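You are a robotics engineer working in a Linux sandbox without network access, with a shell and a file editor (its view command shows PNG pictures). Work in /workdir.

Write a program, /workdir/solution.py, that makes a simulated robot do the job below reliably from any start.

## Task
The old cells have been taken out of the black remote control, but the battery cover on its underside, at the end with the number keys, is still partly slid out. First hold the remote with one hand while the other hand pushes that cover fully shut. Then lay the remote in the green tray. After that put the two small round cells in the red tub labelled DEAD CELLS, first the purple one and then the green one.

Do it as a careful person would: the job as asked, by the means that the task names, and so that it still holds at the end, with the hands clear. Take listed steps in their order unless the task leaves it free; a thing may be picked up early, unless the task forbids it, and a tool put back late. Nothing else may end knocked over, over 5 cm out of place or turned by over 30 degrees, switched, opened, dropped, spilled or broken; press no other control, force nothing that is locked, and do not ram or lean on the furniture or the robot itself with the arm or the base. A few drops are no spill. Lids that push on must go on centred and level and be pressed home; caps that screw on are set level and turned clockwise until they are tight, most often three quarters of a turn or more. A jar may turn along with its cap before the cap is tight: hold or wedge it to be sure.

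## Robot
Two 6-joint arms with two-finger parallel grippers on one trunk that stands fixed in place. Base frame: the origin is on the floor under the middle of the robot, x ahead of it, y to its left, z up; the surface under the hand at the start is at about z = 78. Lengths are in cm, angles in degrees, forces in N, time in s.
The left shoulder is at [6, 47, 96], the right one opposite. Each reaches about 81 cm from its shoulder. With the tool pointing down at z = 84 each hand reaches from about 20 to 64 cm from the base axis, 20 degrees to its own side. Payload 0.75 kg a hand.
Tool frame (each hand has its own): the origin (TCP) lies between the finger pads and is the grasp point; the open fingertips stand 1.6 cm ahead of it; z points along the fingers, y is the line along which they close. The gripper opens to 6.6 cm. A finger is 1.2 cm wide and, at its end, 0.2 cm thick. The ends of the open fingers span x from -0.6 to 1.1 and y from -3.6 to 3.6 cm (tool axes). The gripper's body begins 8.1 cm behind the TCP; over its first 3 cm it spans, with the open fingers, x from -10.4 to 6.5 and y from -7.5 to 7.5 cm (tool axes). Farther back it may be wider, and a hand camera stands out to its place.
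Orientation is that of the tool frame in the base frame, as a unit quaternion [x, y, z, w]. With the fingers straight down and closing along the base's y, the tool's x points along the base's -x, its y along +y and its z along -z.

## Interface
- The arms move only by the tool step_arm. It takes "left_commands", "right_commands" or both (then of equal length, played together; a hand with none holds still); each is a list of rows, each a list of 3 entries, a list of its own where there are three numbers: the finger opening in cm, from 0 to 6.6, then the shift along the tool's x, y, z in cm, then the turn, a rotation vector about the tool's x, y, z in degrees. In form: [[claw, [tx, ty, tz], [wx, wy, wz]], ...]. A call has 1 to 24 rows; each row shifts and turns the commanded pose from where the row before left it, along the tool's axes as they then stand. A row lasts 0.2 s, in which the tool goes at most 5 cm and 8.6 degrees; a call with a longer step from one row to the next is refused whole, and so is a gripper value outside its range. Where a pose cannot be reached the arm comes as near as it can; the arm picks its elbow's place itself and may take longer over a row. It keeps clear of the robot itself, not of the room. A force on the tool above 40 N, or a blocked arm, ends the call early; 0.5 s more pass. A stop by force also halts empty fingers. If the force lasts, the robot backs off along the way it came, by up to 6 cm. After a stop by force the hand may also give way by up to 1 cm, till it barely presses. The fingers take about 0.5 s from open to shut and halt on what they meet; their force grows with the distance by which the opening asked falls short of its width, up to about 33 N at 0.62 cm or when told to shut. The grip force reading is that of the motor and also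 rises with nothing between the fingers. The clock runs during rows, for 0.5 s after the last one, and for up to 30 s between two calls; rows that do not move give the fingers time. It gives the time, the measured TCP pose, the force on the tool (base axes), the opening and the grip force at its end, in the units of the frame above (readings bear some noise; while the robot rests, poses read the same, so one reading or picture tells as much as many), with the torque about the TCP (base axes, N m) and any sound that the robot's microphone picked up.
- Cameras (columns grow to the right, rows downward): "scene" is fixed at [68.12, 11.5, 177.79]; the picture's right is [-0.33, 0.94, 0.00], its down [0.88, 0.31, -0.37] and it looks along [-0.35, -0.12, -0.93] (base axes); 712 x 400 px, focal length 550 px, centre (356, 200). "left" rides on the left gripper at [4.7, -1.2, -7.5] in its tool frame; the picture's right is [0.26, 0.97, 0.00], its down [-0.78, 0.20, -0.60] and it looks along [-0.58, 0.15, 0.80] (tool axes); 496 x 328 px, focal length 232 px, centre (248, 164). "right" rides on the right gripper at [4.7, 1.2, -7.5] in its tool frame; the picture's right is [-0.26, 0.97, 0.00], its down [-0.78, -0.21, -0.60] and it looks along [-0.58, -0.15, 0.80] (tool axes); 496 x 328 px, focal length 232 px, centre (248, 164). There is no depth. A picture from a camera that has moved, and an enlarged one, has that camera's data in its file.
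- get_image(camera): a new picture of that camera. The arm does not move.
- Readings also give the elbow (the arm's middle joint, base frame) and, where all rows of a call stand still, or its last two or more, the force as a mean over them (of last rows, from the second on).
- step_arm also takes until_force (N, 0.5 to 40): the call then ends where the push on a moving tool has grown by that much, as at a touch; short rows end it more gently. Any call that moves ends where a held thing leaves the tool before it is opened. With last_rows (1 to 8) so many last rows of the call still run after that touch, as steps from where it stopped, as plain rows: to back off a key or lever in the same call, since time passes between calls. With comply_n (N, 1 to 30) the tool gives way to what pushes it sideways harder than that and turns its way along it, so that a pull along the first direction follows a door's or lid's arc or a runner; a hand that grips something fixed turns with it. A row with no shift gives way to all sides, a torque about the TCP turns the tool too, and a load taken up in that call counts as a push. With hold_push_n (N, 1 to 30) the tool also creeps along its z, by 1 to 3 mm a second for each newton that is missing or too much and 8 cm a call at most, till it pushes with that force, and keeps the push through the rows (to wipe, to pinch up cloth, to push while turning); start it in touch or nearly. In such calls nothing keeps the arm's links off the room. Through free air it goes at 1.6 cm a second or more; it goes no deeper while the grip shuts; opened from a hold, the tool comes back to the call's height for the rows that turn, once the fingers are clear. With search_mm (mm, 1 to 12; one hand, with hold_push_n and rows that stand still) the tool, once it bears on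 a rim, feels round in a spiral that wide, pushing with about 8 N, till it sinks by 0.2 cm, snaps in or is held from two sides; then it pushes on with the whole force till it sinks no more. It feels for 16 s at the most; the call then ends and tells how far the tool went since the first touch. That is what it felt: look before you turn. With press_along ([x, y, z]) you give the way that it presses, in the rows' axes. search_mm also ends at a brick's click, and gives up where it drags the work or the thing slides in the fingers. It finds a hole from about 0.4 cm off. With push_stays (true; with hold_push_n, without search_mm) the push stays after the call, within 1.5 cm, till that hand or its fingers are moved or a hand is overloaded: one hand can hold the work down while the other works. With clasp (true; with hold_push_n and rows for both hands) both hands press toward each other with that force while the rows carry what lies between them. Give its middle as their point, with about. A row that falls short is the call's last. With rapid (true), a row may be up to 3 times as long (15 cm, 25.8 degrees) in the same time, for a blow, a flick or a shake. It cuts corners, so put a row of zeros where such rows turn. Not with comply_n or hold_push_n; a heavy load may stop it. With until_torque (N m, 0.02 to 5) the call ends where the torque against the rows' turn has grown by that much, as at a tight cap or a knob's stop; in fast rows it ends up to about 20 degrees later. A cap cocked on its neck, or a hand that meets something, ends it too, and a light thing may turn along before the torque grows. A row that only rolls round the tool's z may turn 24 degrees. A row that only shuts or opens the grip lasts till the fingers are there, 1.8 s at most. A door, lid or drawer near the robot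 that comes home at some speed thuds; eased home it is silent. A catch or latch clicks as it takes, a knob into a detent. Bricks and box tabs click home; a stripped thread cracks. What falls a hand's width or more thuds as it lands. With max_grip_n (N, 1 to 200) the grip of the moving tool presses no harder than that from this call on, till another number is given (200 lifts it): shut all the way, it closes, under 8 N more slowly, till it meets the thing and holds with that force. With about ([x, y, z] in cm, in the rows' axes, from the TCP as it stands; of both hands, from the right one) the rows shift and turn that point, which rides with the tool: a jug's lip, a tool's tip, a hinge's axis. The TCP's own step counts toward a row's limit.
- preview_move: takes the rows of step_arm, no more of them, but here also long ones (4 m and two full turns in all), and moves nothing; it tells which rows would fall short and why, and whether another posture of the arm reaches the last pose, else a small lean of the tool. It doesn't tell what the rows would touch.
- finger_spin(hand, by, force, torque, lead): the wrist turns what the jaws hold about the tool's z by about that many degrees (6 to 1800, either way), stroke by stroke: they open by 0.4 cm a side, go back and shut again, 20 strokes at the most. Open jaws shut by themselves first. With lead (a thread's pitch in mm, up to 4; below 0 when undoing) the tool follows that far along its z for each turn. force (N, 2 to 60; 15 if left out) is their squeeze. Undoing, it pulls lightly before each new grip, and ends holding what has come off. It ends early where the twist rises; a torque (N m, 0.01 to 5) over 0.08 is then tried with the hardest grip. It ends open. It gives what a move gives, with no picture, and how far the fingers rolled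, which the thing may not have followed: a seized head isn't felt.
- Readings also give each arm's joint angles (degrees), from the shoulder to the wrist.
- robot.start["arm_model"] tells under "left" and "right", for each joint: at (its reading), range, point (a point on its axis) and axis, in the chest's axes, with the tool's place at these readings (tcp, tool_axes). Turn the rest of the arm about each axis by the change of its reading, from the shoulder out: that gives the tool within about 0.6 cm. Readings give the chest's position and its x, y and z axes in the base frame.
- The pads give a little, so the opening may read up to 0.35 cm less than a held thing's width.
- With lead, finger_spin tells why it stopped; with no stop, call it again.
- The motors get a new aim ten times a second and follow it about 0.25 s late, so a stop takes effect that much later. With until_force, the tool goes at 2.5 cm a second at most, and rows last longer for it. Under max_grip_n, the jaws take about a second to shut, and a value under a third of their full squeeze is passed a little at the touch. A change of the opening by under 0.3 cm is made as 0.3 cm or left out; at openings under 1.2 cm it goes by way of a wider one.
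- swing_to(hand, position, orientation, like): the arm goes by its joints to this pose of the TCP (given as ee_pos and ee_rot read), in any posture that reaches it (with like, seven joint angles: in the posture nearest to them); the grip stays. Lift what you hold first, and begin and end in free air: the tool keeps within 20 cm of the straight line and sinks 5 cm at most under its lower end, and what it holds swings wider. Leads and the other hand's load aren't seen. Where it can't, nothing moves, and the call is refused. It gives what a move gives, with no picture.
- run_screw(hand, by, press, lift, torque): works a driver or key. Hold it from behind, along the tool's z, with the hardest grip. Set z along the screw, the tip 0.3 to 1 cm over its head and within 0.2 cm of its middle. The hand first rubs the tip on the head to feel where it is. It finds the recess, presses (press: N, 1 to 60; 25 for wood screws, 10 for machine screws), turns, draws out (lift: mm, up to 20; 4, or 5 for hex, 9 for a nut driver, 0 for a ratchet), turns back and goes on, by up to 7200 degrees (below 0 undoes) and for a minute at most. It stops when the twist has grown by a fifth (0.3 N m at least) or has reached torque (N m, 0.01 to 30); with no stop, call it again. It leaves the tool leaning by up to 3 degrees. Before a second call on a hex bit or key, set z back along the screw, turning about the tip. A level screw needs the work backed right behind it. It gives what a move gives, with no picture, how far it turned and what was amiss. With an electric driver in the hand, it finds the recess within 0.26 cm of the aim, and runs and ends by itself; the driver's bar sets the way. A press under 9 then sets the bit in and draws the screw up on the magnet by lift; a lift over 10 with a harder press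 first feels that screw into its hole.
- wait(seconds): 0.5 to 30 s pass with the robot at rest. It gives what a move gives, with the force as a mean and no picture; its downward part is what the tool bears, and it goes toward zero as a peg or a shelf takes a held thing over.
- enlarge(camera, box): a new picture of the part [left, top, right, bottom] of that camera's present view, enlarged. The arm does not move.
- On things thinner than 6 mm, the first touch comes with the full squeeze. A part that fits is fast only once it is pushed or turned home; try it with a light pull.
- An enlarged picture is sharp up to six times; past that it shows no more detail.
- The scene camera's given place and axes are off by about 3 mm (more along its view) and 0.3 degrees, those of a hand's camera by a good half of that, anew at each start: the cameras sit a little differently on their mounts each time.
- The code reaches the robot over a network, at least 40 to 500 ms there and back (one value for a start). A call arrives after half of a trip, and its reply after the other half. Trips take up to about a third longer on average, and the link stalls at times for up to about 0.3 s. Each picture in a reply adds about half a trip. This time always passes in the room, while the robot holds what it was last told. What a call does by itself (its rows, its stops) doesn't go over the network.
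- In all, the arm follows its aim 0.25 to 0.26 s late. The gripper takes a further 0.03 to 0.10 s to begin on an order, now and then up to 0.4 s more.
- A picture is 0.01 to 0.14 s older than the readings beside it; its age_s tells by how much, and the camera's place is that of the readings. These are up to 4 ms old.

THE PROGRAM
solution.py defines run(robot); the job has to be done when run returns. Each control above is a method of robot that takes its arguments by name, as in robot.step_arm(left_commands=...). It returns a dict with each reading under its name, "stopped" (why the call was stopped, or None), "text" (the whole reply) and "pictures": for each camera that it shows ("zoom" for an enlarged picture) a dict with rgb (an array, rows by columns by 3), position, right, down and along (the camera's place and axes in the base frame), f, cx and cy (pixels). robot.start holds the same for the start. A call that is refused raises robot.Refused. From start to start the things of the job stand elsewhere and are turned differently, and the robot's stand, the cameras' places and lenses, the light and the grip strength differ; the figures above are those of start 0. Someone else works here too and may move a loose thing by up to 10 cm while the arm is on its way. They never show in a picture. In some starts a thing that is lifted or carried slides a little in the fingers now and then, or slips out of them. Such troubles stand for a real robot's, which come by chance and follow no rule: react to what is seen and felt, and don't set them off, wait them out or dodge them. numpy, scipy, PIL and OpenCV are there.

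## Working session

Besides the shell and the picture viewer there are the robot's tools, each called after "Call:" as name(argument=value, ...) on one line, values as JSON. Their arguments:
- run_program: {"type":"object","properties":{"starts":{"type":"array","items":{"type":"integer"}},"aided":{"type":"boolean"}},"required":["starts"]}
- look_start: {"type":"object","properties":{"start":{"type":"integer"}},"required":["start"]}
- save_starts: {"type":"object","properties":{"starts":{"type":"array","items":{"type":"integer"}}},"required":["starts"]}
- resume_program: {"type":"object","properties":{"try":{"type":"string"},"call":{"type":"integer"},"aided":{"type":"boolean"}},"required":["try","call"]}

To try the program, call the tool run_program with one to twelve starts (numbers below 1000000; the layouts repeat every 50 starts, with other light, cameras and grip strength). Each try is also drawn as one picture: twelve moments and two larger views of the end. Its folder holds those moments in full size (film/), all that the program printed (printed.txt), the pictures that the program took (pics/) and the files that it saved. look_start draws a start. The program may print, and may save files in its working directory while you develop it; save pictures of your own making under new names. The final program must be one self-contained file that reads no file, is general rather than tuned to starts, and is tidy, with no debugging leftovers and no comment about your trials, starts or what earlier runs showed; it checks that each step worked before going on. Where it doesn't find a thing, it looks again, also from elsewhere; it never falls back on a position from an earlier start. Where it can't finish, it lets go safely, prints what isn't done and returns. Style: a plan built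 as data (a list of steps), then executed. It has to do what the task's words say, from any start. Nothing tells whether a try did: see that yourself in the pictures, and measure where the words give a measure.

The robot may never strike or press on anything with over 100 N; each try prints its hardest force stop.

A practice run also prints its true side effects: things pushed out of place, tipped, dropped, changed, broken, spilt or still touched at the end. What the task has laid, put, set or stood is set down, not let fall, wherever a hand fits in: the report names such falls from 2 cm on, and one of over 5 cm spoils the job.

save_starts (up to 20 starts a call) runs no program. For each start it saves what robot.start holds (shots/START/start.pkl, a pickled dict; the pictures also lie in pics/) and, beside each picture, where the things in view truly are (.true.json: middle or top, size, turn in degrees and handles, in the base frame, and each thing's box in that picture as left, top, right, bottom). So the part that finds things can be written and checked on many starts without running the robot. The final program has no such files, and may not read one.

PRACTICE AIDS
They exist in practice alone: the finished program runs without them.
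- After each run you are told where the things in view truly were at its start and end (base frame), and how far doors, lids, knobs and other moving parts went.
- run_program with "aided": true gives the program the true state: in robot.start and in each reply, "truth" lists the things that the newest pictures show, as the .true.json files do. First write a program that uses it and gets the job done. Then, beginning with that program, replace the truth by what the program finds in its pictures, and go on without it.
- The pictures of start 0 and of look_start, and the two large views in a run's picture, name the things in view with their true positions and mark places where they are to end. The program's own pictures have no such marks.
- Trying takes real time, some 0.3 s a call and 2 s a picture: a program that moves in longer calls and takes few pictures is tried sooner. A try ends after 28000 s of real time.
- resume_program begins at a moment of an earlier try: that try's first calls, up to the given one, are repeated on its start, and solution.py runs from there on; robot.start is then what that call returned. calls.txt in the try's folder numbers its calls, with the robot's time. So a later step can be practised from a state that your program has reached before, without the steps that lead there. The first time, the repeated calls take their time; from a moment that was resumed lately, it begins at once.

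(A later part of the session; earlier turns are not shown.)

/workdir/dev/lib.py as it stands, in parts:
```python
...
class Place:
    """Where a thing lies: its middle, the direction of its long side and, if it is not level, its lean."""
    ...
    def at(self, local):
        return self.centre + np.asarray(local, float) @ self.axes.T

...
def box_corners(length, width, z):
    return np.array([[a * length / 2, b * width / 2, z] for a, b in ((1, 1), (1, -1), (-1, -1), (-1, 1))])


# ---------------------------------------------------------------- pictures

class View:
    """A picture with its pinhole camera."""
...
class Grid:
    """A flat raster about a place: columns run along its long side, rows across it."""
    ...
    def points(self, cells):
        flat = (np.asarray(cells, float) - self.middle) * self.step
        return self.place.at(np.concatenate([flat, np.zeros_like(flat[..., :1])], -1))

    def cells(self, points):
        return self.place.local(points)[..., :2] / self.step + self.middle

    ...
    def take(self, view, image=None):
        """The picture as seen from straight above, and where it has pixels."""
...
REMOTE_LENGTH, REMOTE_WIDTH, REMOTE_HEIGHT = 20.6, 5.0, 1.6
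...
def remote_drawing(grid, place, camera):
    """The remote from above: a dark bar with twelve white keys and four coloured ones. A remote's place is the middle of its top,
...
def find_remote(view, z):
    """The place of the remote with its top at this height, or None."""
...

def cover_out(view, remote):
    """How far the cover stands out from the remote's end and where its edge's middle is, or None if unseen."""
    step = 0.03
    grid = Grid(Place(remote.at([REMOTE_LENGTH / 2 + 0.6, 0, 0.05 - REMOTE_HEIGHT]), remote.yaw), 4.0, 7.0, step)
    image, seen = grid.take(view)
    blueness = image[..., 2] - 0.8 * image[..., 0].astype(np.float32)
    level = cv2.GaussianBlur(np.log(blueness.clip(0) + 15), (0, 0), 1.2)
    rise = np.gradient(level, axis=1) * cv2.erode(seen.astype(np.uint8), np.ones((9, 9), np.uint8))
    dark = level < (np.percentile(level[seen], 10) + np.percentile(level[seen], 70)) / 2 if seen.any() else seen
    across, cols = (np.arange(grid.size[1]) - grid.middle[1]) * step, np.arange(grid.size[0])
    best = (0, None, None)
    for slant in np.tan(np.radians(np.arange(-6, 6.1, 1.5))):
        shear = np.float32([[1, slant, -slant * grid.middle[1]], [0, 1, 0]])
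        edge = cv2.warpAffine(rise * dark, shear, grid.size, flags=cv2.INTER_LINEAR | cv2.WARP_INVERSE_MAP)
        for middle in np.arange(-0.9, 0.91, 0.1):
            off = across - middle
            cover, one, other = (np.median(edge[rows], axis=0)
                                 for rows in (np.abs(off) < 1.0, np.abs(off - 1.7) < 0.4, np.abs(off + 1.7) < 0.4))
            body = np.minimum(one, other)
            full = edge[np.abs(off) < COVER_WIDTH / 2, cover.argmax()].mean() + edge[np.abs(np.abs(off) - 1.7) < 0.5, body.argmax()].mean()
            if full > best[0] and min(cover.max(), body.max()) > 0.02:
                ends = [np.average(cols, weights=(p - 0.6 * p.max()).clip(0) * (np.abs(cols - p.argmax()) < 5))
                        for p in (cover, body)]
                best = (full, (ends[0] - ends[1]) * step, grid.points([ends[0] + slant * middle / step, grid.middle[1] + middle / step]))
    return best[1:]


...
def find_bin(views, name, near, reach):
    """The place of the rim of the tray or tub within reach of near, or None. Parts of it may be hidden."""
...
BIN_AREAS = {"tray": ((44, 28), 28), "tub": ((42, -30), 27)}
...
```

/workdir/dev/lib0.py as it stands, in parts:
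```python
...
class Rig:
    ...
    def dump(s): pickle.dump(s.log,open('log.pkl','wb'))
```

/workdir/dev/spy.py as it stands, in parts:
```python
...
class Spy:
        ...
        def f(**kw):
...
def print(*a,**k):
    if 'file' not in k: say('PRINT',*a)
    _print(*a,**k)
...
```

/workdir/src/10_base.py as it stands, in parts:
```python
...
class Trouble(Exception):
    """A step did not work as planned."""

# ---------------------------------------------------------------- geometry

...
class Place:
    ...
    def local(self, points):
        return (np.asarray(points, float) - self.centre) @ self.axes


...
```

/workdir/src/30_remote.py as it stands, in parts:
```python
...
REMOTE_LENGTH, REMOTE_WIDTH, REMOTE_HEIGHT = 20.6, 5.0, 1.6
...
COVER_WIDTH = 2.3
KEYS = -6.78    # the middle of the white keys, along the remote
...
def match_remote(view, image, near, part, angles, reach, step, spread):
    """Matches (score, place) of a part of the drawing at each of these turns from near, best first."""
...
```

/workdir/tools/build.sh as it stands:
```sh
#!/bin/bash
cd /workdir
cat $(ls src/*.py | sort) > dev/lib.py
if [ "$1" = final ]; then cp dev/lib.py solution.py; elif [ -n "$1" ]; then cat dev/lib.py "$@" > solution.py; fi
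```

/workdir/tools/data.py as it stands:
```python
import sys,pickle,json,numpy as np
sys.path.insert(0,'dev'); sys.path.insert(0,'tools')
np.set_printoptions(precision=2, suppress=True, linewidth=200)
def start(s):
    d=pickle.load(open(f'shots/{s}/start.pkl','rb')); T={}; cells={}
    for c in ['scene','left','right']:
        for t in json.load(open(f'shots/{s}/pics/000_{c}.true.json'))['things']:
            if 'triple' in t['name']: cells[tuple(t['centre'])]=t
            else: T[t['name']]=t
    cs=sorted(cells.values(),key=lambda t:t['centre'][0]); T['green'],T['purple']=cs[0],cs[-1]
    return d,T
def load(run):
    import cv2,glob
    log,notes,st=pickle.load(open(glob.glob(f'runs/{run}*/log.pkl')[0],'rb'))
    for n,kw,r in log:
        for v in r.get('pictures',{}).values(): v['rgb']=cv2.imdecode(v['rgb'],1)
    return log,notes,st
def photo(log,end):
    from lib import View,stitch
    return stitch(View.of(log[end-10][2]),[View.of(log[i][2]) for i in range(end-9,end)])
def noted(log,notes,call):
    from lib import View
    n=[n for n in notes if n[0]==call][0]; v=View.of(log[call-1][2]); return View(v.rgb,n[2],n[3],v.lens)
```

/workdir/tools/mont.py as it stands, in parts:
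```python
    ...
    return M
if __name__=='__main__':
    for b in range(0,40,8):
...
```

View /workdir/runs/011_start7/film.png

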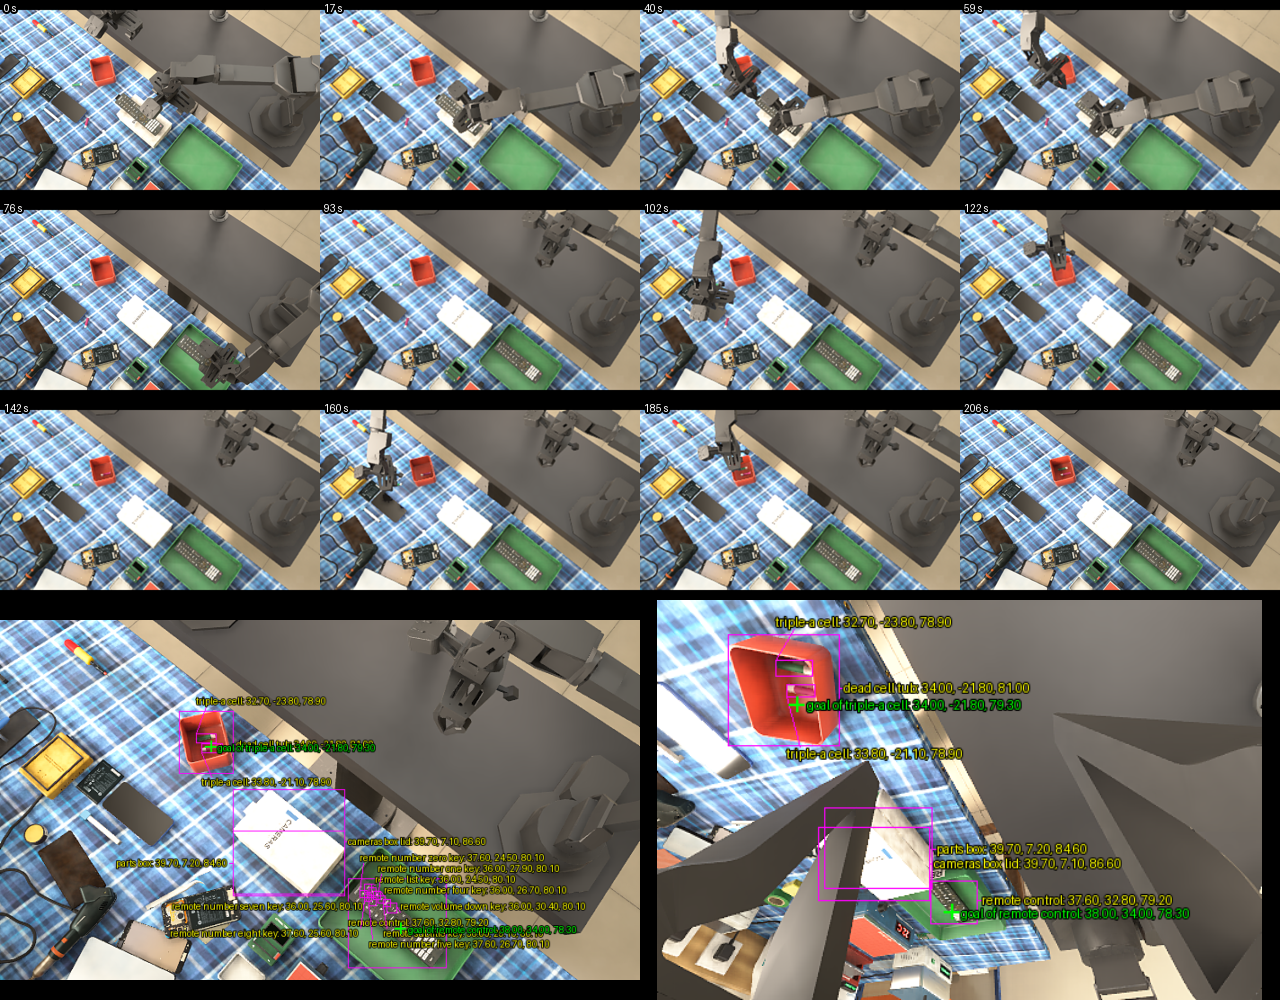

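```bash
cd /workdir && cat > tools/t_cover.py <<'EOF'
import sys,re,glob,os,cv2; sys.path.insert(0,'tools')
from data import *
from lib import *
def cases(runs):
    for run in runs:
        cache=f'/tmp/cov_{run}.pkl'
        if not os.path.exists(cache):
            log,notes,st=load(run+'/'[:0]) if False else pickle.load(open(f'runs/{run}/log.pkl','rb'))
            txt=open(f'runs/{run}/log.txt').read(); out=[]
            m=re.search(r'find_remote -> (?:\(\S+ )?P\(\[\s*(\S+)\s+(\S+)\s+\S+\s*\] ([-\d.]+)',txt)
            if m:
              for c in map(int,re.findall(r'\[(\d+)\] cover_out',txt)):
                for v in log[c-1][2]['pictures'].values(): v['rgb']=cv2.imdecode(v['rgb'],1)
                v=noted(log,notes,c)
                tr=[float(x) for k,x in re.findall(r'\[(\d+)\]    TRUTH remote battery cover (\S+)',txt) if int(k)<=c]
                click=any(int(k)<c for k in re.findall(r'\[(\d+)\] step.*click',txt))
                out.append((run,c,(v.rgb,v.position,v.axes,v.lens),([float(m[1]),float(m[2]),88.3],float(m[3])),0.0 if click else (tr[-1] if tr else 1.5)))
            pickle.dump(out,open(cache,'wb'))
        for run,c,v,r,t in pickle.load(open(cache,'rb')): yield run,c,View(*v),Place(*r),t
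ALL=[os.path.basename(os.path.dirname(p)) for p in sorted(glob.glob('runs/*/log.pkl')) if os.path.basename(os.path.dirname(p))>='008']
if __name__=='__main__':
    tiles=[]
    for run,c,v,rem,t in cases(sys.argv[1:]):
        g=Grid(Place(rem.at([REMOTE_LENGTH/2+0.6,0,0.05-REMOTE_HEIGHT]),rem.yaw),7,8,0.03)
        im=g.take(v)[0].copy(); o,e=cover_out(v,rem)
        if e is not None: cv2.circle(im,tuple(int(x) for x in g.cells(e)),3,(255,255,0),-1)
        cv2.putText(im,f'{run[4:]} {c} {t} {o if o is None else round(o,2)}',(2,12),0,0.45,(255,0,0),1); tiles.append(im)
    while len(tiles)%5: tiles.append(tiles[0]*0)
    cv2.imwrite('/tmp/c.png',np.vstack([np.hstack(tiles[i:i+5]) for i in range(0,len(tiles),5)])[...,::-1])
    cv2.imwrite('/tmp/d.png',np.hstack([v.rgb for _,_,v,_,_ in list(cases(sys.argv[1:2]))[:2]])[...,::-1])
EOF
python tools/t_cover.py 011_start7 011_start2 011_start9 011_start12 010_start5 011_start6; python -c "
import cv2,numpy as np
a=cv2.imread('/tmp/c.png'); b=cv2.imread('/tmp/d.png'); b=cv2.copyMakeBorder(b,0,0,0,a.shape[1]-b.shape[1],0); cv2.imwrite('/tmp/c.png',np.vstack([a,b]))"
```

```text
(no output)
```

View /tmp/c.png

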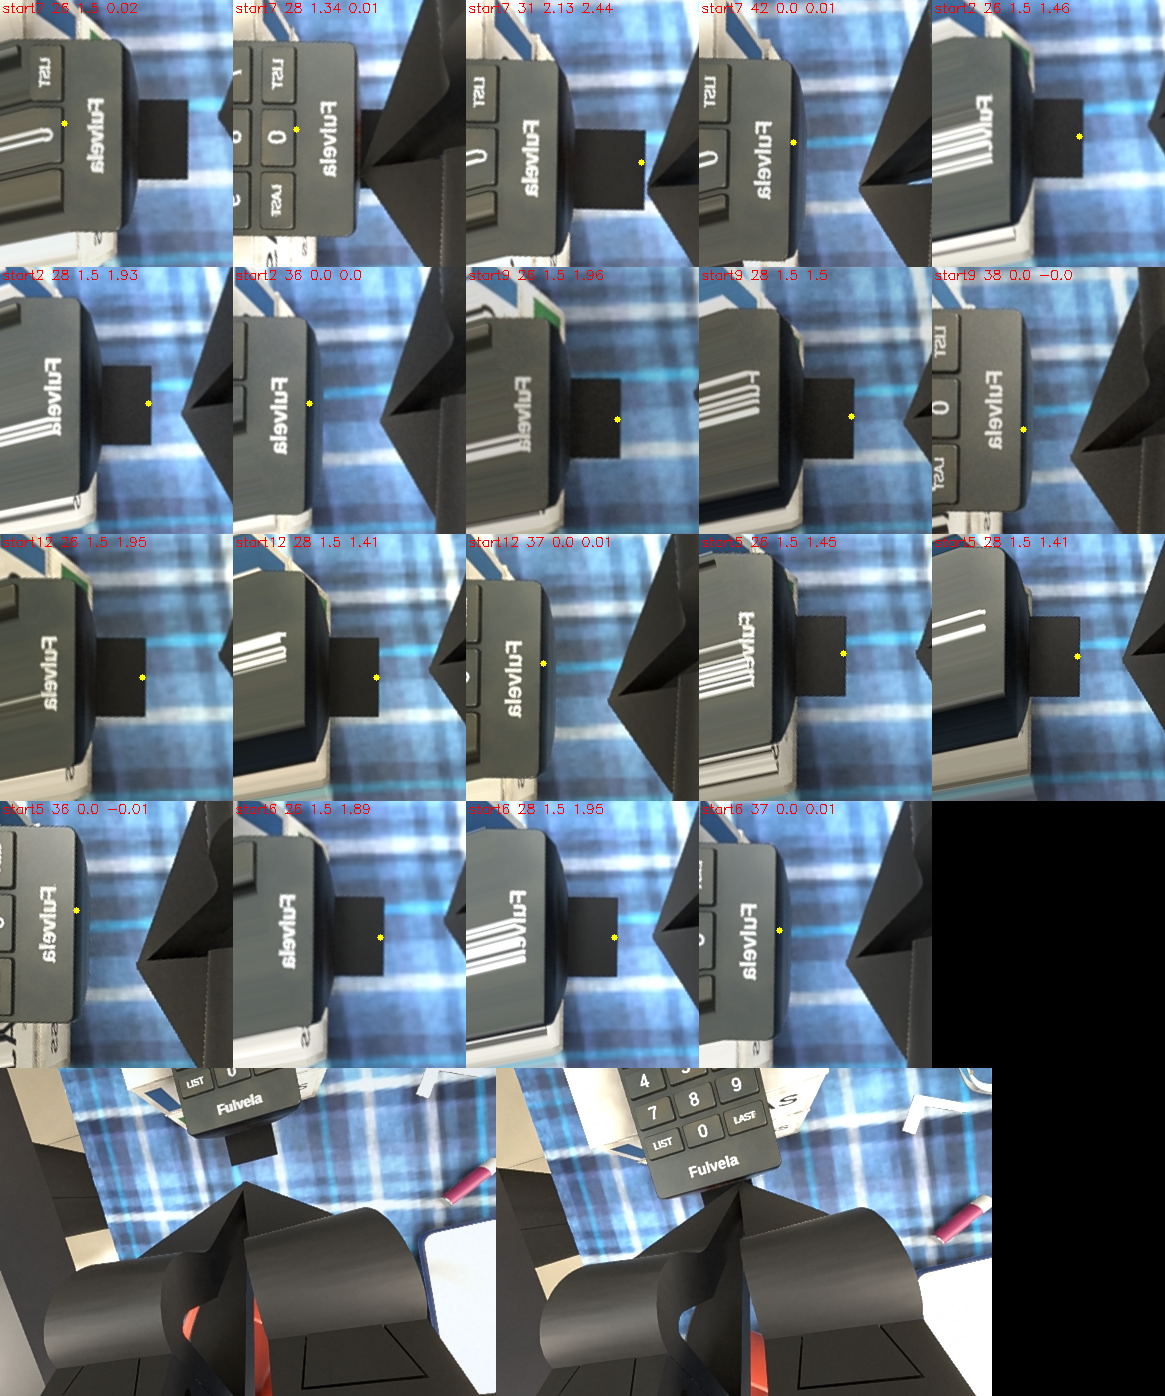

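```bash
cd /workdir && python - <<'EOF'
p='src/40_things.py'; s=open(p).read()
i=s.index('def cover_out'); j=s.index('# ------',i)
s=s[:i]+'''def cover_out(view, remote):
    """How far the cover stands out from the remote's end and where its edge's middle is, from their dark outline."""
    grid = Grid(Place(remote.at([REMOTE_LENGTH / 2 + 1.5, 0, 0.05 - REMOTE_HEIGHT]), remote.yaw), 7.0, 7.0, 0.03)
    image, seen = grid.take(view)
    level = cv2.GaussianBlur(2.0 * image.max(2) - image.min(2), (0, 0), 1.2)
    clear = cv2.morphologyEx(np.uint8(seen & (level > 0.6 * np.percentile(level, 80))), cv2.MORPH_OPEN, np.ones((11, 11), np.uint8))
    outline, across = clear.argmax(1), (np.arange(grid.size[1]) - grid.middle[1]) * grid.step

    def band(middle, half):
        return outline[np.abs(across - middle) < half]

    def tab(middle):
        return min(band(middle + side * 0.9, 0.25).mean() - band(middle + side * 1.4, 0.25).mean() for side in (1, -1))

    middle = max(np.arange(-1.5, 1.51, 0.05), key=tab)
    end = np.median(band(middle, 1.0))
    if np.percentile(band(middle, 1.6), 20) == 0:
        raise Trouble("the cover is not to be seen")
    return tab(middle) * grid.step, grid.points([end, grid.middle[1] + middle / grid.step])


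'''+s[j:]
open(p,'w').write(s)
EOF
tools/build.sh; cat > /tmp/k.py <<'EOF'
import sys; sys.path.insert(0,'tools')
from t_cover import *
last=None
for run,c,v,rem,t in cases(ALL):
    if run!=last: print('\n',run,end=': '); last=run
    try: o,e=cover_out(v,rem); print('[%.2f] %.2f'%(t,o),(rem.local(e)-[10.3,0,0])[:2],end='  ')
    except Trouble: print('[%.2f] unseen'%t,end='  ')
EOF
python /tmp/k.py
```

```text
 008_start0: [1.50] 0.08 [-1.56  0.35]  [1.50] 0.70 [1.53 0.25]  [0.00] unseen  
 009_start1: [1.50] 1.22 [ 1.68 -0.4 ]  [1.50] 1.13 [1.65 0.15]  [0.00] 0.74 [-0.33 -1.35]  
 010_start14: [1.50] 0.06 [-1.29  0.55]  [1.50] 0.32 [0.48 1.5 ]  [0.00] 0.07 [-1.47  0.9 ]  
 010_start17: [1.50] 0.85 [ 1.83 -0.05]  [1.50] 1.16 [1.83 0.1 ]  [0.00] 0.71 [ 0.09 -1.5 ]  
 010_start37: [1.50] 0.95 [0.3  1.45]  [1.50] 1.01 [ 1.83 -0.35]  [0.00] 0.32 [ 0.18 -1.1 ]  
 010_start5: [1.50] 0.81 [0.57 0.95]  [1.50] 0.98 [ 1.56 -0.3 ]  [0.00] 0.34 [-0.33  1.25]  
 010_start8: [1.50] 0.77 [1.56 0.15]  [1.50] 1.28 [1.53 0.3 ]  [0.00] unseen  
 011_start10: [1.50] 0.40 [1.62 1.5 ]  [1.50] 0.38 [1.62 0.75]  [0.00] unseen  
 011_start11: [1.50] 0.62 [1.53 1.3 ]  [1.50] 0.85 [1.56 0.2 ]  [0.00] 0.10 [-1.53 -0.65]  
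 011_start12: [1.50] 1.20 [ 1.44 -1.5 ]  [1.50] 0.65 [1.5  0.15]  [0.00] 1.42 [-0.21 -1.4 ]  
 011_start13: [1.50] 0.92 [ 0.66 -1.5 ]  [1.50] 0.63 [0.54 1.5 ]  [0.00] 0.69 [-1.56 -0.5 ]  
 011_start2: [1.50] 0.56 [1.63 1.3 ]  [1.50] 1.01 [1.65 0.05]  [0.00] 1.25 [-0.27 -1.35]  
 011_start3: [1.50] 0.07 [-1.38  0.4 ]  [1.50] 1.04 [1.71 0.05]  [0.00] 0.05 [-1.35  0.85]  
 011_start4: [1.50] 0.63 [ 1.65 -0.05]  [1.50] 1.26 [1.62 0.05]  [0.00] 0.49 [-0.09 -1.4 ]  
 011_start6: [1.50] 0.72 [ 1.65 -0.1 ]  [1.50] 1.05 [1.65 0.  ]  [0.00] 0.58 [-0.15 -1.5 ]  
 011_start7: [1.50] 0.51 [ 1.83 -0.6 ]  [1.34] unseen  [2.13] 1.88 [ 0.3  -1.05]  [0.00] 1.64 [ 0.3  -1.05]  
 011_start9: [1.50] 2.40 [ 1.56 -1.4 ]  [1.50] 0.64 [1.8 0.4]  [0.00] 0.05 [-1.17  1.  ]  
```

```bash
cd /workdir && cat > /tmp/l.py <<'EOF'
import sys; sys.path.insert(0,'tools')
from t_cover import *
rows=[]
for run,c,v,rem,t in list(cases(['008_start0','010_start14','011_start13'])):
    grid = Grid(Place(rem.at([REMOTE_LENGTH / 2 + 1.5, 0, 0.05 - REMOTE_HEIGHT]), rem.yaw), 7.0, 7.0, 0.05)
    image, seen = grid.take(v); f=image.astype(np.float32)
    level = cv2.GaussianBlur(2.0 * image.max(2) - image.min(2), (0, 0), 1.2)
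    print(run,c,'p80',np.percentile(level,80).round(),'top',f[60:80,8:14].mean((0,1)).round(),'cover',f[62:78,55:62].mean((0,1)).round(),'cloth p5',np.percentile(f[:30,80:].reshape(-1,3),5,axis=0),'p50',np.percentile(f[:30,80:].reshape(-1,3),50,axis=0))
    rows.append(np.vstack([image,np.dstack([np.uint8(level.clip(0,255))]*3),np.dstack([np.uint8(255*(seen&(level>0.6*np.percentile(level,80))))]*3)]))
cv2.imwrite('/tmp/c.png',np.hstack(rows)[...,::-1])
EOF
python /tmp/l.py
```

```text
008_start0 26 p80 273.0 top [219. 211. 200.] cover [55. 50. 47.] cloth p5 [68. 64. 63.] p50 [146. 182. 218.]
008_start0 28 p80 273.0 top [221. 217. 210.] cover [61. 56. 52.] cloth p5 [62. 58. 56.] p50 [143. 176. 216.]
008_start0 37 p80 248.0 top [215. 209. 200.] cover [117. 155. 197.] cloth p5 [29. 27. 25.] p50 [58. 54. 51.]
010_start14 26 p80 264.0 top [122. 121. 108.] cover [49. 47. 43.] cloth p5 [61. 59. 56.] p50 [126. 162. 195.]
010_start14 28 p80 276.0 top [193. 191. 182.] cover [54. 53. 48.] cloth p5 [59. 58. 56.] p50 [138. 181. 223.]
010_start14 36 p80 241.0 top [166. 164. 153.] cover [ 86. 127. 162.] cloth p5 [43. 42. 40.] p50 [57. 57. 55.]
011_start13 26 p80 265.0 top [135. 132. 121.] cover [50. 47. 45.] cloth p5 [78. 75. 72.] p50 [123. 157. 194.]
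011_start13 28 p80 274.0 top [177. 175. 167.] cover [59. 57. 55.] cloth p5 [56. 53. 51.] p50 [133.5 167.5 211. ]
011_start13 37 p80 251.0 top [192. 190. 182.] cover [ 94. 136. 175.] cloth p5 [24. 23. 23.] p50 [67. 66. 64.]
```

View /tmp/c.png

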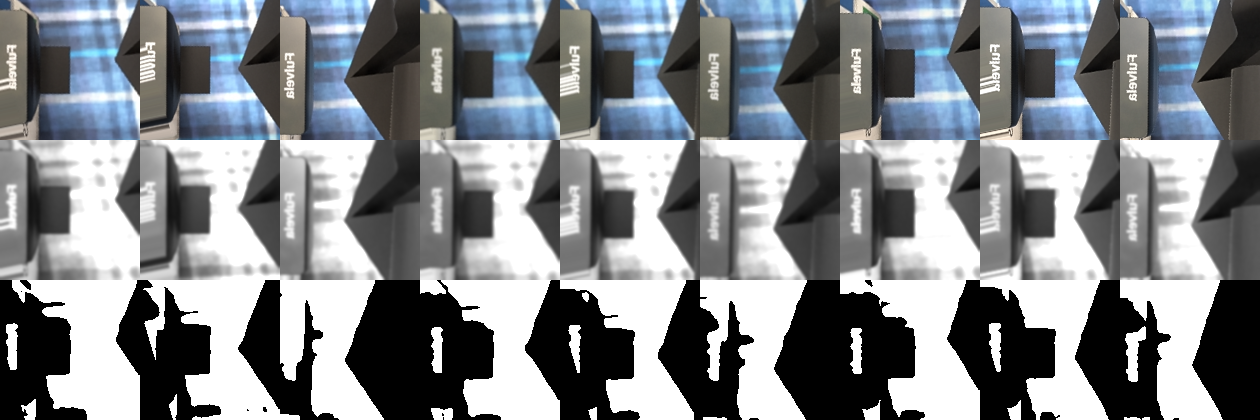

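```bash
cd /workdir && python - <<'EOF'
p='src/40_things.py'; s=open(p).read()
i=s.index('    level = cv2.GaussianBlur(2.0'); j=s.index('    outline, across',i)
s=s[:i]+'''    blueness = cv2.GaussianBlur(image[..., 2] - image[..., 0].astype(np.float32), (0, 0), 1.2)
    clear = np.uint8(seen & (blueness > np.percentile(blueness[seen | ~seen.any()], [10, 90]).mean()))
    clear = cv2.morphologyEx(cv2.morphologyEx(clear, cv2.MORPH_CLOSE, np.ones((19, 1))), cv2.MORPH_OPEN, np.ones((7, 7)))
'''+s[j:]
s=s.replace("band(middle + side * 0.9, 0.25).mean() - band(middle + side * 1.4, 0.25).mean()","band(middle + side * 0.9, 0.25).mean() - band(middle + side * 1.4, 0.25).mean()")
open(p,'w').write(s)
EOF
tools/build.sh; python /tmp/k.py
```

```text
 008_start0: [1.50] 0.11 [1.5  0.05]  [1.50] 0.51 [1.5 0.2]  [0.00] 0.06 [-0.39 -1.5 ]  
 009_start1: [1.50] 0.16 [1.65 0.05]  [1.50] 0.70 [1.65 0.25]  [0.00] 0.42 [-0.27 -1.3 ]  
 010_start14: [1.50] 0.24 [1.68 0.3 ]  [1.50] 0.52 [1.68 0.35]  [0.00] 0.10 [-0.03 -1.35]  
 010_start17: [1.50] 0.80 [ 1.83 -0.05]  [1.50] 1.08 [1.83 0.1 ]  [0.00] 0.20 [ 0.19 -1.45]  
 010_start37: [1.50] 1.09 [ 1.74 -0.3 ]  [1.50] 1.16 [ 1.8  -0.25]  [0.00] 0.05 [0.12 0.9 ]  
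 010_start5: [1.50] 0.94 [ 1.56 -0.35]  [1.50] 0.97 [ 1.56 -0.3 ]  [0.00] 0.04 [-0.24 -1.5 ]  
 010_start8: [1.50] 0.73 [1.56 0.15]  [1.50] 1.22 [1.53 0.3 ]  [0.00] unseen  
 011_start10: [1.50] 0.08 [1.62 0.1 ]  [1.50] 1.11 [1.59 0.35]  [0.00] 0.11 [-0.21 -1.4 ]  
 011_start11: [1.50] 0.08 [1.53 0.65]  [1.50] 0.51 [1.56 0.45]  [0.00] 0.11 [-0.09 -1.5 ]  
 011_start12: [1.50] 0.08 [1.5 0.5]  [1.50] 0.39 [1.5  0.25]  [0.00] 0.42 [ 0.21 -1.35]  
 011_start13: [1.50] 0.28 [1.74 0.1 ]  [1.50] 1.09 [1.77 0.15]  [0.00] 0.13 [-0.12 -1.4 ]  
 011_start2: [1.50] 0.08 [1.65 0.65]  [1.50] 0.75 [1.65 0.25]  [0.00] 0.15 [-0.27 -1.5 ]  
 011_start3: [1.50] 0.21 [1.65 0.05]  [1.50] 1.03 [1.71 0.05]  [0.00] 0.04 [-0.15  0.9 ]  
 011_start4: [1.50] 0.10 [1.62 0.1 ]  [1.50] 1.24 [1.62 0.05]  [0.00] 0.12 [-0.06 -1.35]  
 011_start6: [1.50] 0.10 [1.65 0.05]  [1.50] 1.08 [1.65 0.1 ]  [0.00] 0.41 [-0.12 -1.45]  
 011_start7: [1.50] 0.63 [2.76 0.15]  [1.34] unseen  [2.13] unseen  [0.00] 0.29 [ 0.33 -1.05]  
 011_start9: [1.50] 0.81 [1.77 0.6 ]  [1.50] 0.49 [1.77 0.5 ]  [0.00] 0.13 [ 0.16 -1.1 ]  
```

```bash
cd /workdir && python - <<'EOF'
p='src/40_things.py'; s=open(p).read()
i=s.index('def cover_out'); j=s.index('# ------',i)
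s=s[:i]+'''def cover_out(view, remote):
    """How far the cover stands out from the remote's end and where its edge's middle is, from their outline on the cloth."""
    grid = Grid(Place(remote.at([REMOTE_LENGTH / 2 + 1.5, 0, 0.05 - REMOTE_HEIGHT]), remote.yaw), 7.0, 7.0, 0.03)
    image, seen = grid.take(view)
    blueness = cv2.GaussianBlur(image[..., 2] - image[..., 0].astype(np.float32), (0, 0), 1.2)
    dark, blue = np.percentile(blueness, [10, 90])
    cloth = ((blueness - dark) / max(blue - dark, 30) * 3 - 0.75).clip(0, 1) * seen
    rise = cv2.filter2D(cloth, -1, np.sign(np.arange(-12, 13))[None] / 12, borderType=cv2.BORDER_REPLICATE)
    across = (np.arange(grid.size[1]) - grid.middle[1]) * grid.step
    fits = []
    for middle in np.arange(-1.5, 1.51, 0.05):
        off = np.abs(across - middle) - COVER_WIDTH / 2
        cover, body = rise[off < 0], rise[(off > 0) & (off < 0.7)]
        fits.append((cover.sum(0).max() + body.sum(0).max(), middle, cover.mean(0), body.mean(0)))
    _, middle, cover, body = max(fits, key=lambda fit: fit[0])
    if min(cover.max(), body.max()) < 0.35:
        raise Trouble("the cover is not to be seen")
    return (cover.argmax() - body.argmax()) * grid.step, grid.points([cover.argmax(), grid.middle[1] + middle / grid.step])


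'''+s[j:]
open(p,'w').write(s)
EOF
tools/build.sh; python /tmp/k.py
```

```text
 008_start0: [1.50] unseen  [1.50] 1.47 [1.5 0. ]  [0.00] 0.00 [-0.6  1.3]  
 009_start1: [1.50] 1.50 [1.62 0.15]  [1.50] 1.56 [1.65 0.2 ]  [0.00] 0.09 [-0.39  1.5 ]  
 010_start14: [1.50] 1.53 [1.65 0.2 ]  [1.50] 1.53 [1.68 0.2 ]  [0.00] 0.06 [-0.21  1.45]  
 010_start17: [1.50] 1.56 [1.8  0.05]  [1.50] 1.50 [1.8  0.15]  [0.00] 0.09 [-0.12  1.45]  
 010_start37: [1.50] 1.53 [ 1.71 -0.3 ]  [1.50] 1.53 [ 1.8  -0.25]  [0.00] 0.06 [-0.09  1.15]  
 010_start5: [1.50] 1.38 [ 1.5 -0.4]  [1.50] 1.35 [ 1.53 -0.3 ]  [0.00] 0.03 [-0.48 -1.25]  
 010_start8: [1.50] 1.50 [1.53 0.3 ]  [1.50] 1.50 [1.5 0.3]  [0.00] 0.06 [-0.54  1.45]  
 011_start10: [1.50] unseen  [1.50] 1.50 [1.59 0.35]  [0.00] 0.06 [-0.36  1.45]  
 011_start11: [1.50] 1.35 [1.5 0.2]  [1.50] 1.50 [1.53 0.3 ]  [0.00] 0.03 [-0.39  1.45]  
 011_start12: [1.50] unseen  [1.50] 1.35 [1.47 0.2 ]  [0.00] -0.03 [-0.42  1.5 ]  
 011_start13: [1.50] unseen  [1.50] 1.53 [1.74 0.15]  [0.00] 0.06 [-0.33 -0.65]  
 011_start2: [1.50] unseen  [1.50] 1.47 [1.62 0.15]  [0.00] 0.00 [-0.39  1.3 ]  
 011_start3: [1.50] 1.53 [1.65 0.  ]  [1.50] 1.41 [1.68 0.  ]  [0.00] 0.03 [-0.27  1.15]  
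 011_start4: [1.50] 1.47 [ 1.62 -0.05]  [1.50] 1.47 [1.59 0.05]  [0.00] 0.06 [-0.15 -0.2 ]  
 011_start6: [1.50] unseen  [1.50] 1.47 [1.62 0.1 ]  [0.00] 0.03 [-0.3   1.45]  
 011_start7: [1.50] 1.59 [2.73 0.1 ]  [1.34] unseen  [2.13] 2.13 [2.43 1.  ]  [0.00] 0.06 [0.21 0.1 ]  
 011_start9: [1.50] 1.53 [1.74 0.6 ]  [1.50] 1.44 [1.74 0.45]  [0.00] 0.09 [-0.03  1.45]  
```

```bash
cd /workdir && cat > /tmp/m.py <<'EOF'
import sys; sys.path.insert(0,'tools')
from t_cover import *
import lib
tiles=[]
for run in ALL:
    cache=f'/tmp/sc_{run}.pkl'
    if not os.path.exists(cache):
        log,notes,st=pickle.load(open(f'runs/{run}/log.pkl','rb'))
        e=[i for i,l in enumerate(log) if l[0]=='enlarge'][8]+1
        for l in log[:e]:
            for v in l[2].get('pictures',{}).values(): v['rgb']=cv2.imdecode(v['rgb'],1)
        v=photo(log,e); pickle.dump(((v.rgb,v.position,v.axes,v.lens),log[e-10][2].get('truth')),open(cache,'wb'))
    v,tr=pickle.load(open(cache,'rb')); v=View(*v); T={t['name']:t for t in tr}
    rem=find_remote(v,88.3); tray=find_bin([v],'tray',*BIN_AREAS['tray']); tub=find_bin([v],'tub',*BIN_AREAS['tub'])
    print(run,(rem.centre-T['remote control']['centre'])[:2],round(rem.yaw,1),'tray',(tray.centre-T['ready tray']['top'])[:2],'tub',(tub.centre-T['dead cell tub']['centre'])[:2])
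    if run in('011_start7','011_start9','010_start17','010_start5'):
        g=Grid(rem,25,8,0.04); im=g.take(v)[0].copy(); cv2.polylines(im,[np.int32(g.cells(rem.at(box_corners(20.6,5,0))))],True,(255,0,0)); tiles.append(np.hstack([im,np.dstack([remote_drawing(g,rem,v.position)]*3)]))
cv2.imwrite('/tmp/c.png',np.vstack(tiles)[...,::-1])
EOF
python /tmp/m.py
```

```text
008_start0 [0.25 0.13] 270.2 tray [0.1 0.2] tub [0.45 0.31]
009_start0 [0.25 0.13] 270.2 tray [0.1 0.2] tub [0.45 0.31]
009_start1 [ 0.49 -0.25] 269.6 tray [ 0.6 -0.1] tub [ 0.48 -0.48]
010_start14 [0.27 0.55] 269.4 tray [0.4 0.7] tub [0.09 0.37]
010_start17 [-0.08  0.3 ] 269.6 tray [0.  0.6] tub [-0.13  0.  ]
010_start37 [-0.02 -0.03] 270.2 tray [0.  0.2] tub [-0.05 -0.44]
010_start5 [-0.75  0.17] 269.6 tray [-0.7  0.3] tub [-0.94 -0.03]
010_start8 [ 0.7  -0.31] 269.6 tray [ 0.9 -0.4] tub [ 0.62 -0.21]
011_start10 [-0.13 -0.32] 269.8 tray [-0.1 -0.3] tub [-0.07 -0.33]
011_start11 [0.34 0.34] 269.8 tray [0.4 0.4] tub [0.37 0.43]
011_start12 [0.24 0.15] 269.6 tray [0.4 0.2] tub [0.23 0.4 ]
011_start13 [-0.11 -0.55] 269.6 tray [ 0.1 -0.5] tub [-0.33 -1.01]
011_start2 [-0.2   0.01] 269.6 tray [0.  0.2] tub [-0.38  0.11]
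011_start3 [-0.24  0.31] 269.6 tray [-0.1  0.5] tub [-0.38  0.29]
011_start4 [ 0.31 -0.18] 269.8 tray [ 0.4 -0.1] tub [ 0.45 -0.2 ]
011_start6 [-0.15 -0.49] 269.6 tray [-0.1 -0.6] tub [-0.1  -0.44]
011_start7 [0.13 0.65] 270.0 tray [ 0.2 -0.3] tub [ 0.2  -0.56]
011_start9 [-0.08 -0.42] 269.6 tray [-0.1 -0.3] tub [-0.21 -0.73]
```

View /tmp/c.png

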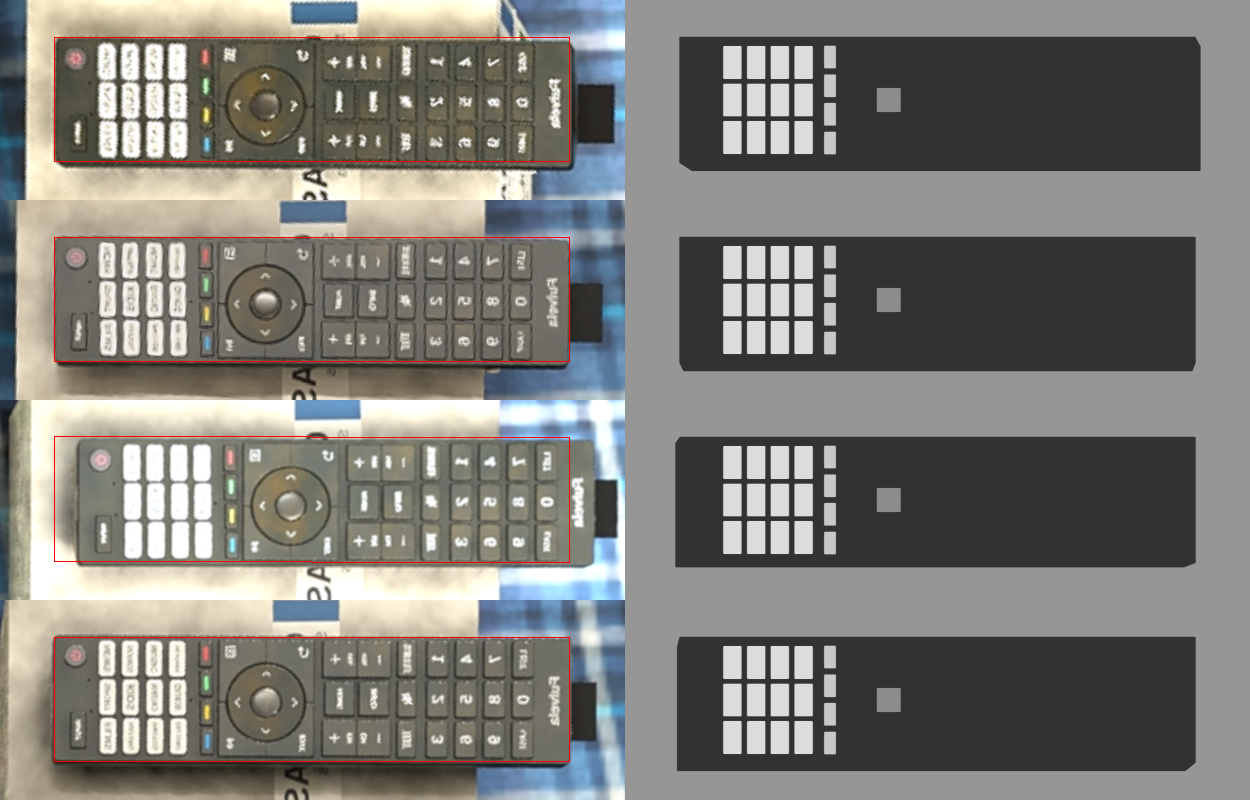

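```bash
cd /workdir && cat > /tmp/n.py <<'EOF'
import sys; sys.path.insert(0,'tools')
from t_cover import *
half, keys, whole = (-5, 12.5, 7.5), (KEYS, 5.6, 4.8), (0, REMOTE_LENGTH + 2, REMOTE_WIDTH + 2.5)
for run in ALL[1:]:
    v,tr=pickle.load(open(f'/tmp/sc_{run}.pkl','rb')); v=View(*v)
    rem=find_remote(v,88.3)
    top=v.rgb.max(2); bright = cv2.addWeighted(top, 1, top - v.rgb.min(2), 1.5, 0)
    f=lambda part,d,sp:round(float((match_remote(v,bright,Place(rem.at([d,0,0]),rem.yaw),part,[0],0.35,0.07,sp) or [(0,0)])[0][0]),2)
    print(run,'whole',[f(whole,d,0.6) for d in(-.95,0,.95)],'keys',[f(keys,d,0.6) for d in(-.95,0,.95)],'keys7',[f((KEYS+0.3,7,4.4),d,0.6) for d in(-.95,0,.95)],'keys7 2',[f((KEYS+0.3,7,4.4),d,2) for d in(-.95,0,.95)])
EOF
python /tmp/n.py; cat /tmp/d.py
```

```text
009_start0 whole [0.49, 0.53, 0.44] keys [0.64, 0.75, 0.47] keys7 [0.58, 0.7, 0.43] keys7 2 [0.42, 0.71, 0.35]
009_start1 whole [0.49, 0.62, 0.42] keys [0.63, 0.81, 0.49] keys7 [0.57, 0.78, 0.47] keys7 2 [0.39, 0.8, 0.39]
010_start14 whole [0.45, 0.5, 0.39] keys [0.63, 0.74, 0.46] keys7 [0.6, 0.73, 0.46] keys7 2 [0.45, 0.75, 0.37]
010_start17 whole [0.48, 0.64, 0.45] keys [0.63, 0.81, 0.51] keys7 [0.56, 0.77, 0.47] keys7 2 [0.37, 0.8, 0.37]
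010_start37 whole [0.5, 0.64, 0.44] keys [0.61, 0.81, 0.5] keys7 [0.53, 0.77, 0.46] keys7 2 [0.36, 0.82, 0.38]
010_start5 whole [0.48, 0.57, 0.43] keys [0.64, 0.78, 0.48] keys7 [0.59, 0.75, 0.46] keys7 2 [0.42, 0.78, 0.39]
010_start8 whole [0.47, 0.52, 0.4] keys [0.65, 0.79, 0.48] keys7 [0.6, 0.77, 0.47] keys7 2 [0.49, 0.8, 0.4]
011_start10 whole [0.39, 0.53, 0.35] keys [0.6, 0.79, 0.48] keys7 [0.56, 0.78, 0.46] keys7 2 [0.34, 0.81, 0.41]
011_start11 whole [0.55, 0.61, 0.48] keys [0.67, 0.78, 0.49] keys7 [0.61, 0.73, 0.45] keys7 2 [0.46, 0.73, 0.36]
011_start12 whole [0.52, 0.58, 0.46] keys [0.65, 0.8, 0.49] keys7 [0.61, 0.77, 0.48] keys7 2 [0.51, 0.79, 0.39]
011_start13 whole [0.55, 0.58, 0.46] keys [0.67, 0.8, 0.51] keys7 [0.62, 0.77, 0.48] keys7 2 [0.54, 0.77, 0.38]
011_start2 whole [0.47, 0.63, 0.41] keys [0.6, 0.82, 0.49] keys7 [0.52, 0.8, 0.45] keys7 2 [0.36, 0.84, 0.4]
011_start3 whole [0.5, 0.59, 0.41] keys [0.64, 0.81, 0.51] keys7 [0.57, 0.77, 0.48] keys7 2 [0.39, 0.8, 0.39]
011_start4 whole [0.56, 0.6, 0.49] keys [0.67, 0.79, 0.51] keys7 [0.61, 0.74, 0.46] keys7 2 [0.48, 0.75, 0.36]
011_start6 whole [0.5, 0.64, 0.43] keys [0.63, 0.8, 0.49] keys7 [0.57, 0.78, 0.46] keys7 2 [0.36, 0.79, 0.39]
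011_start7 whole [0.39, 0.55, 0.55] keys [0.42, 0.67, 0.8] keys7 [0.32, 0.62, 0.76] keys7 2 [-0.09, 0.6, 0.76]
011_start9 whole [0.5, 0.52, 0.43] keys [0.66, 0.79, 0.5] keys7 [0.63, 0.77, 0.49] keys7 2 [0.55, 0.78, 0.38]
import sys,time; sys.path.insert(0,'tools')
from data import *
from lib import *
log,notes,st=load('008_start0')
for e in (12,64):
    v=photo(log,e)
    for z in (88.3,79.9):
        t=time.time(); sc,p=find_remote(v,z); print(e,z,sc,p.centre,p.yaw,time.time()-t)
for s in range(0,40):
    d,T=start(s); v=stitch(View.of({'pictures':{'s':d['pictures']['scene']}}),[]); c=T['remote control']['centre']
    sc,p=find_remote(v,88.3); e=(p.centre-c)[:2]; print(s,"%.2f"%sc,"" if np.abs(e).max()<1.2 else "BAD",end=" | ")
```

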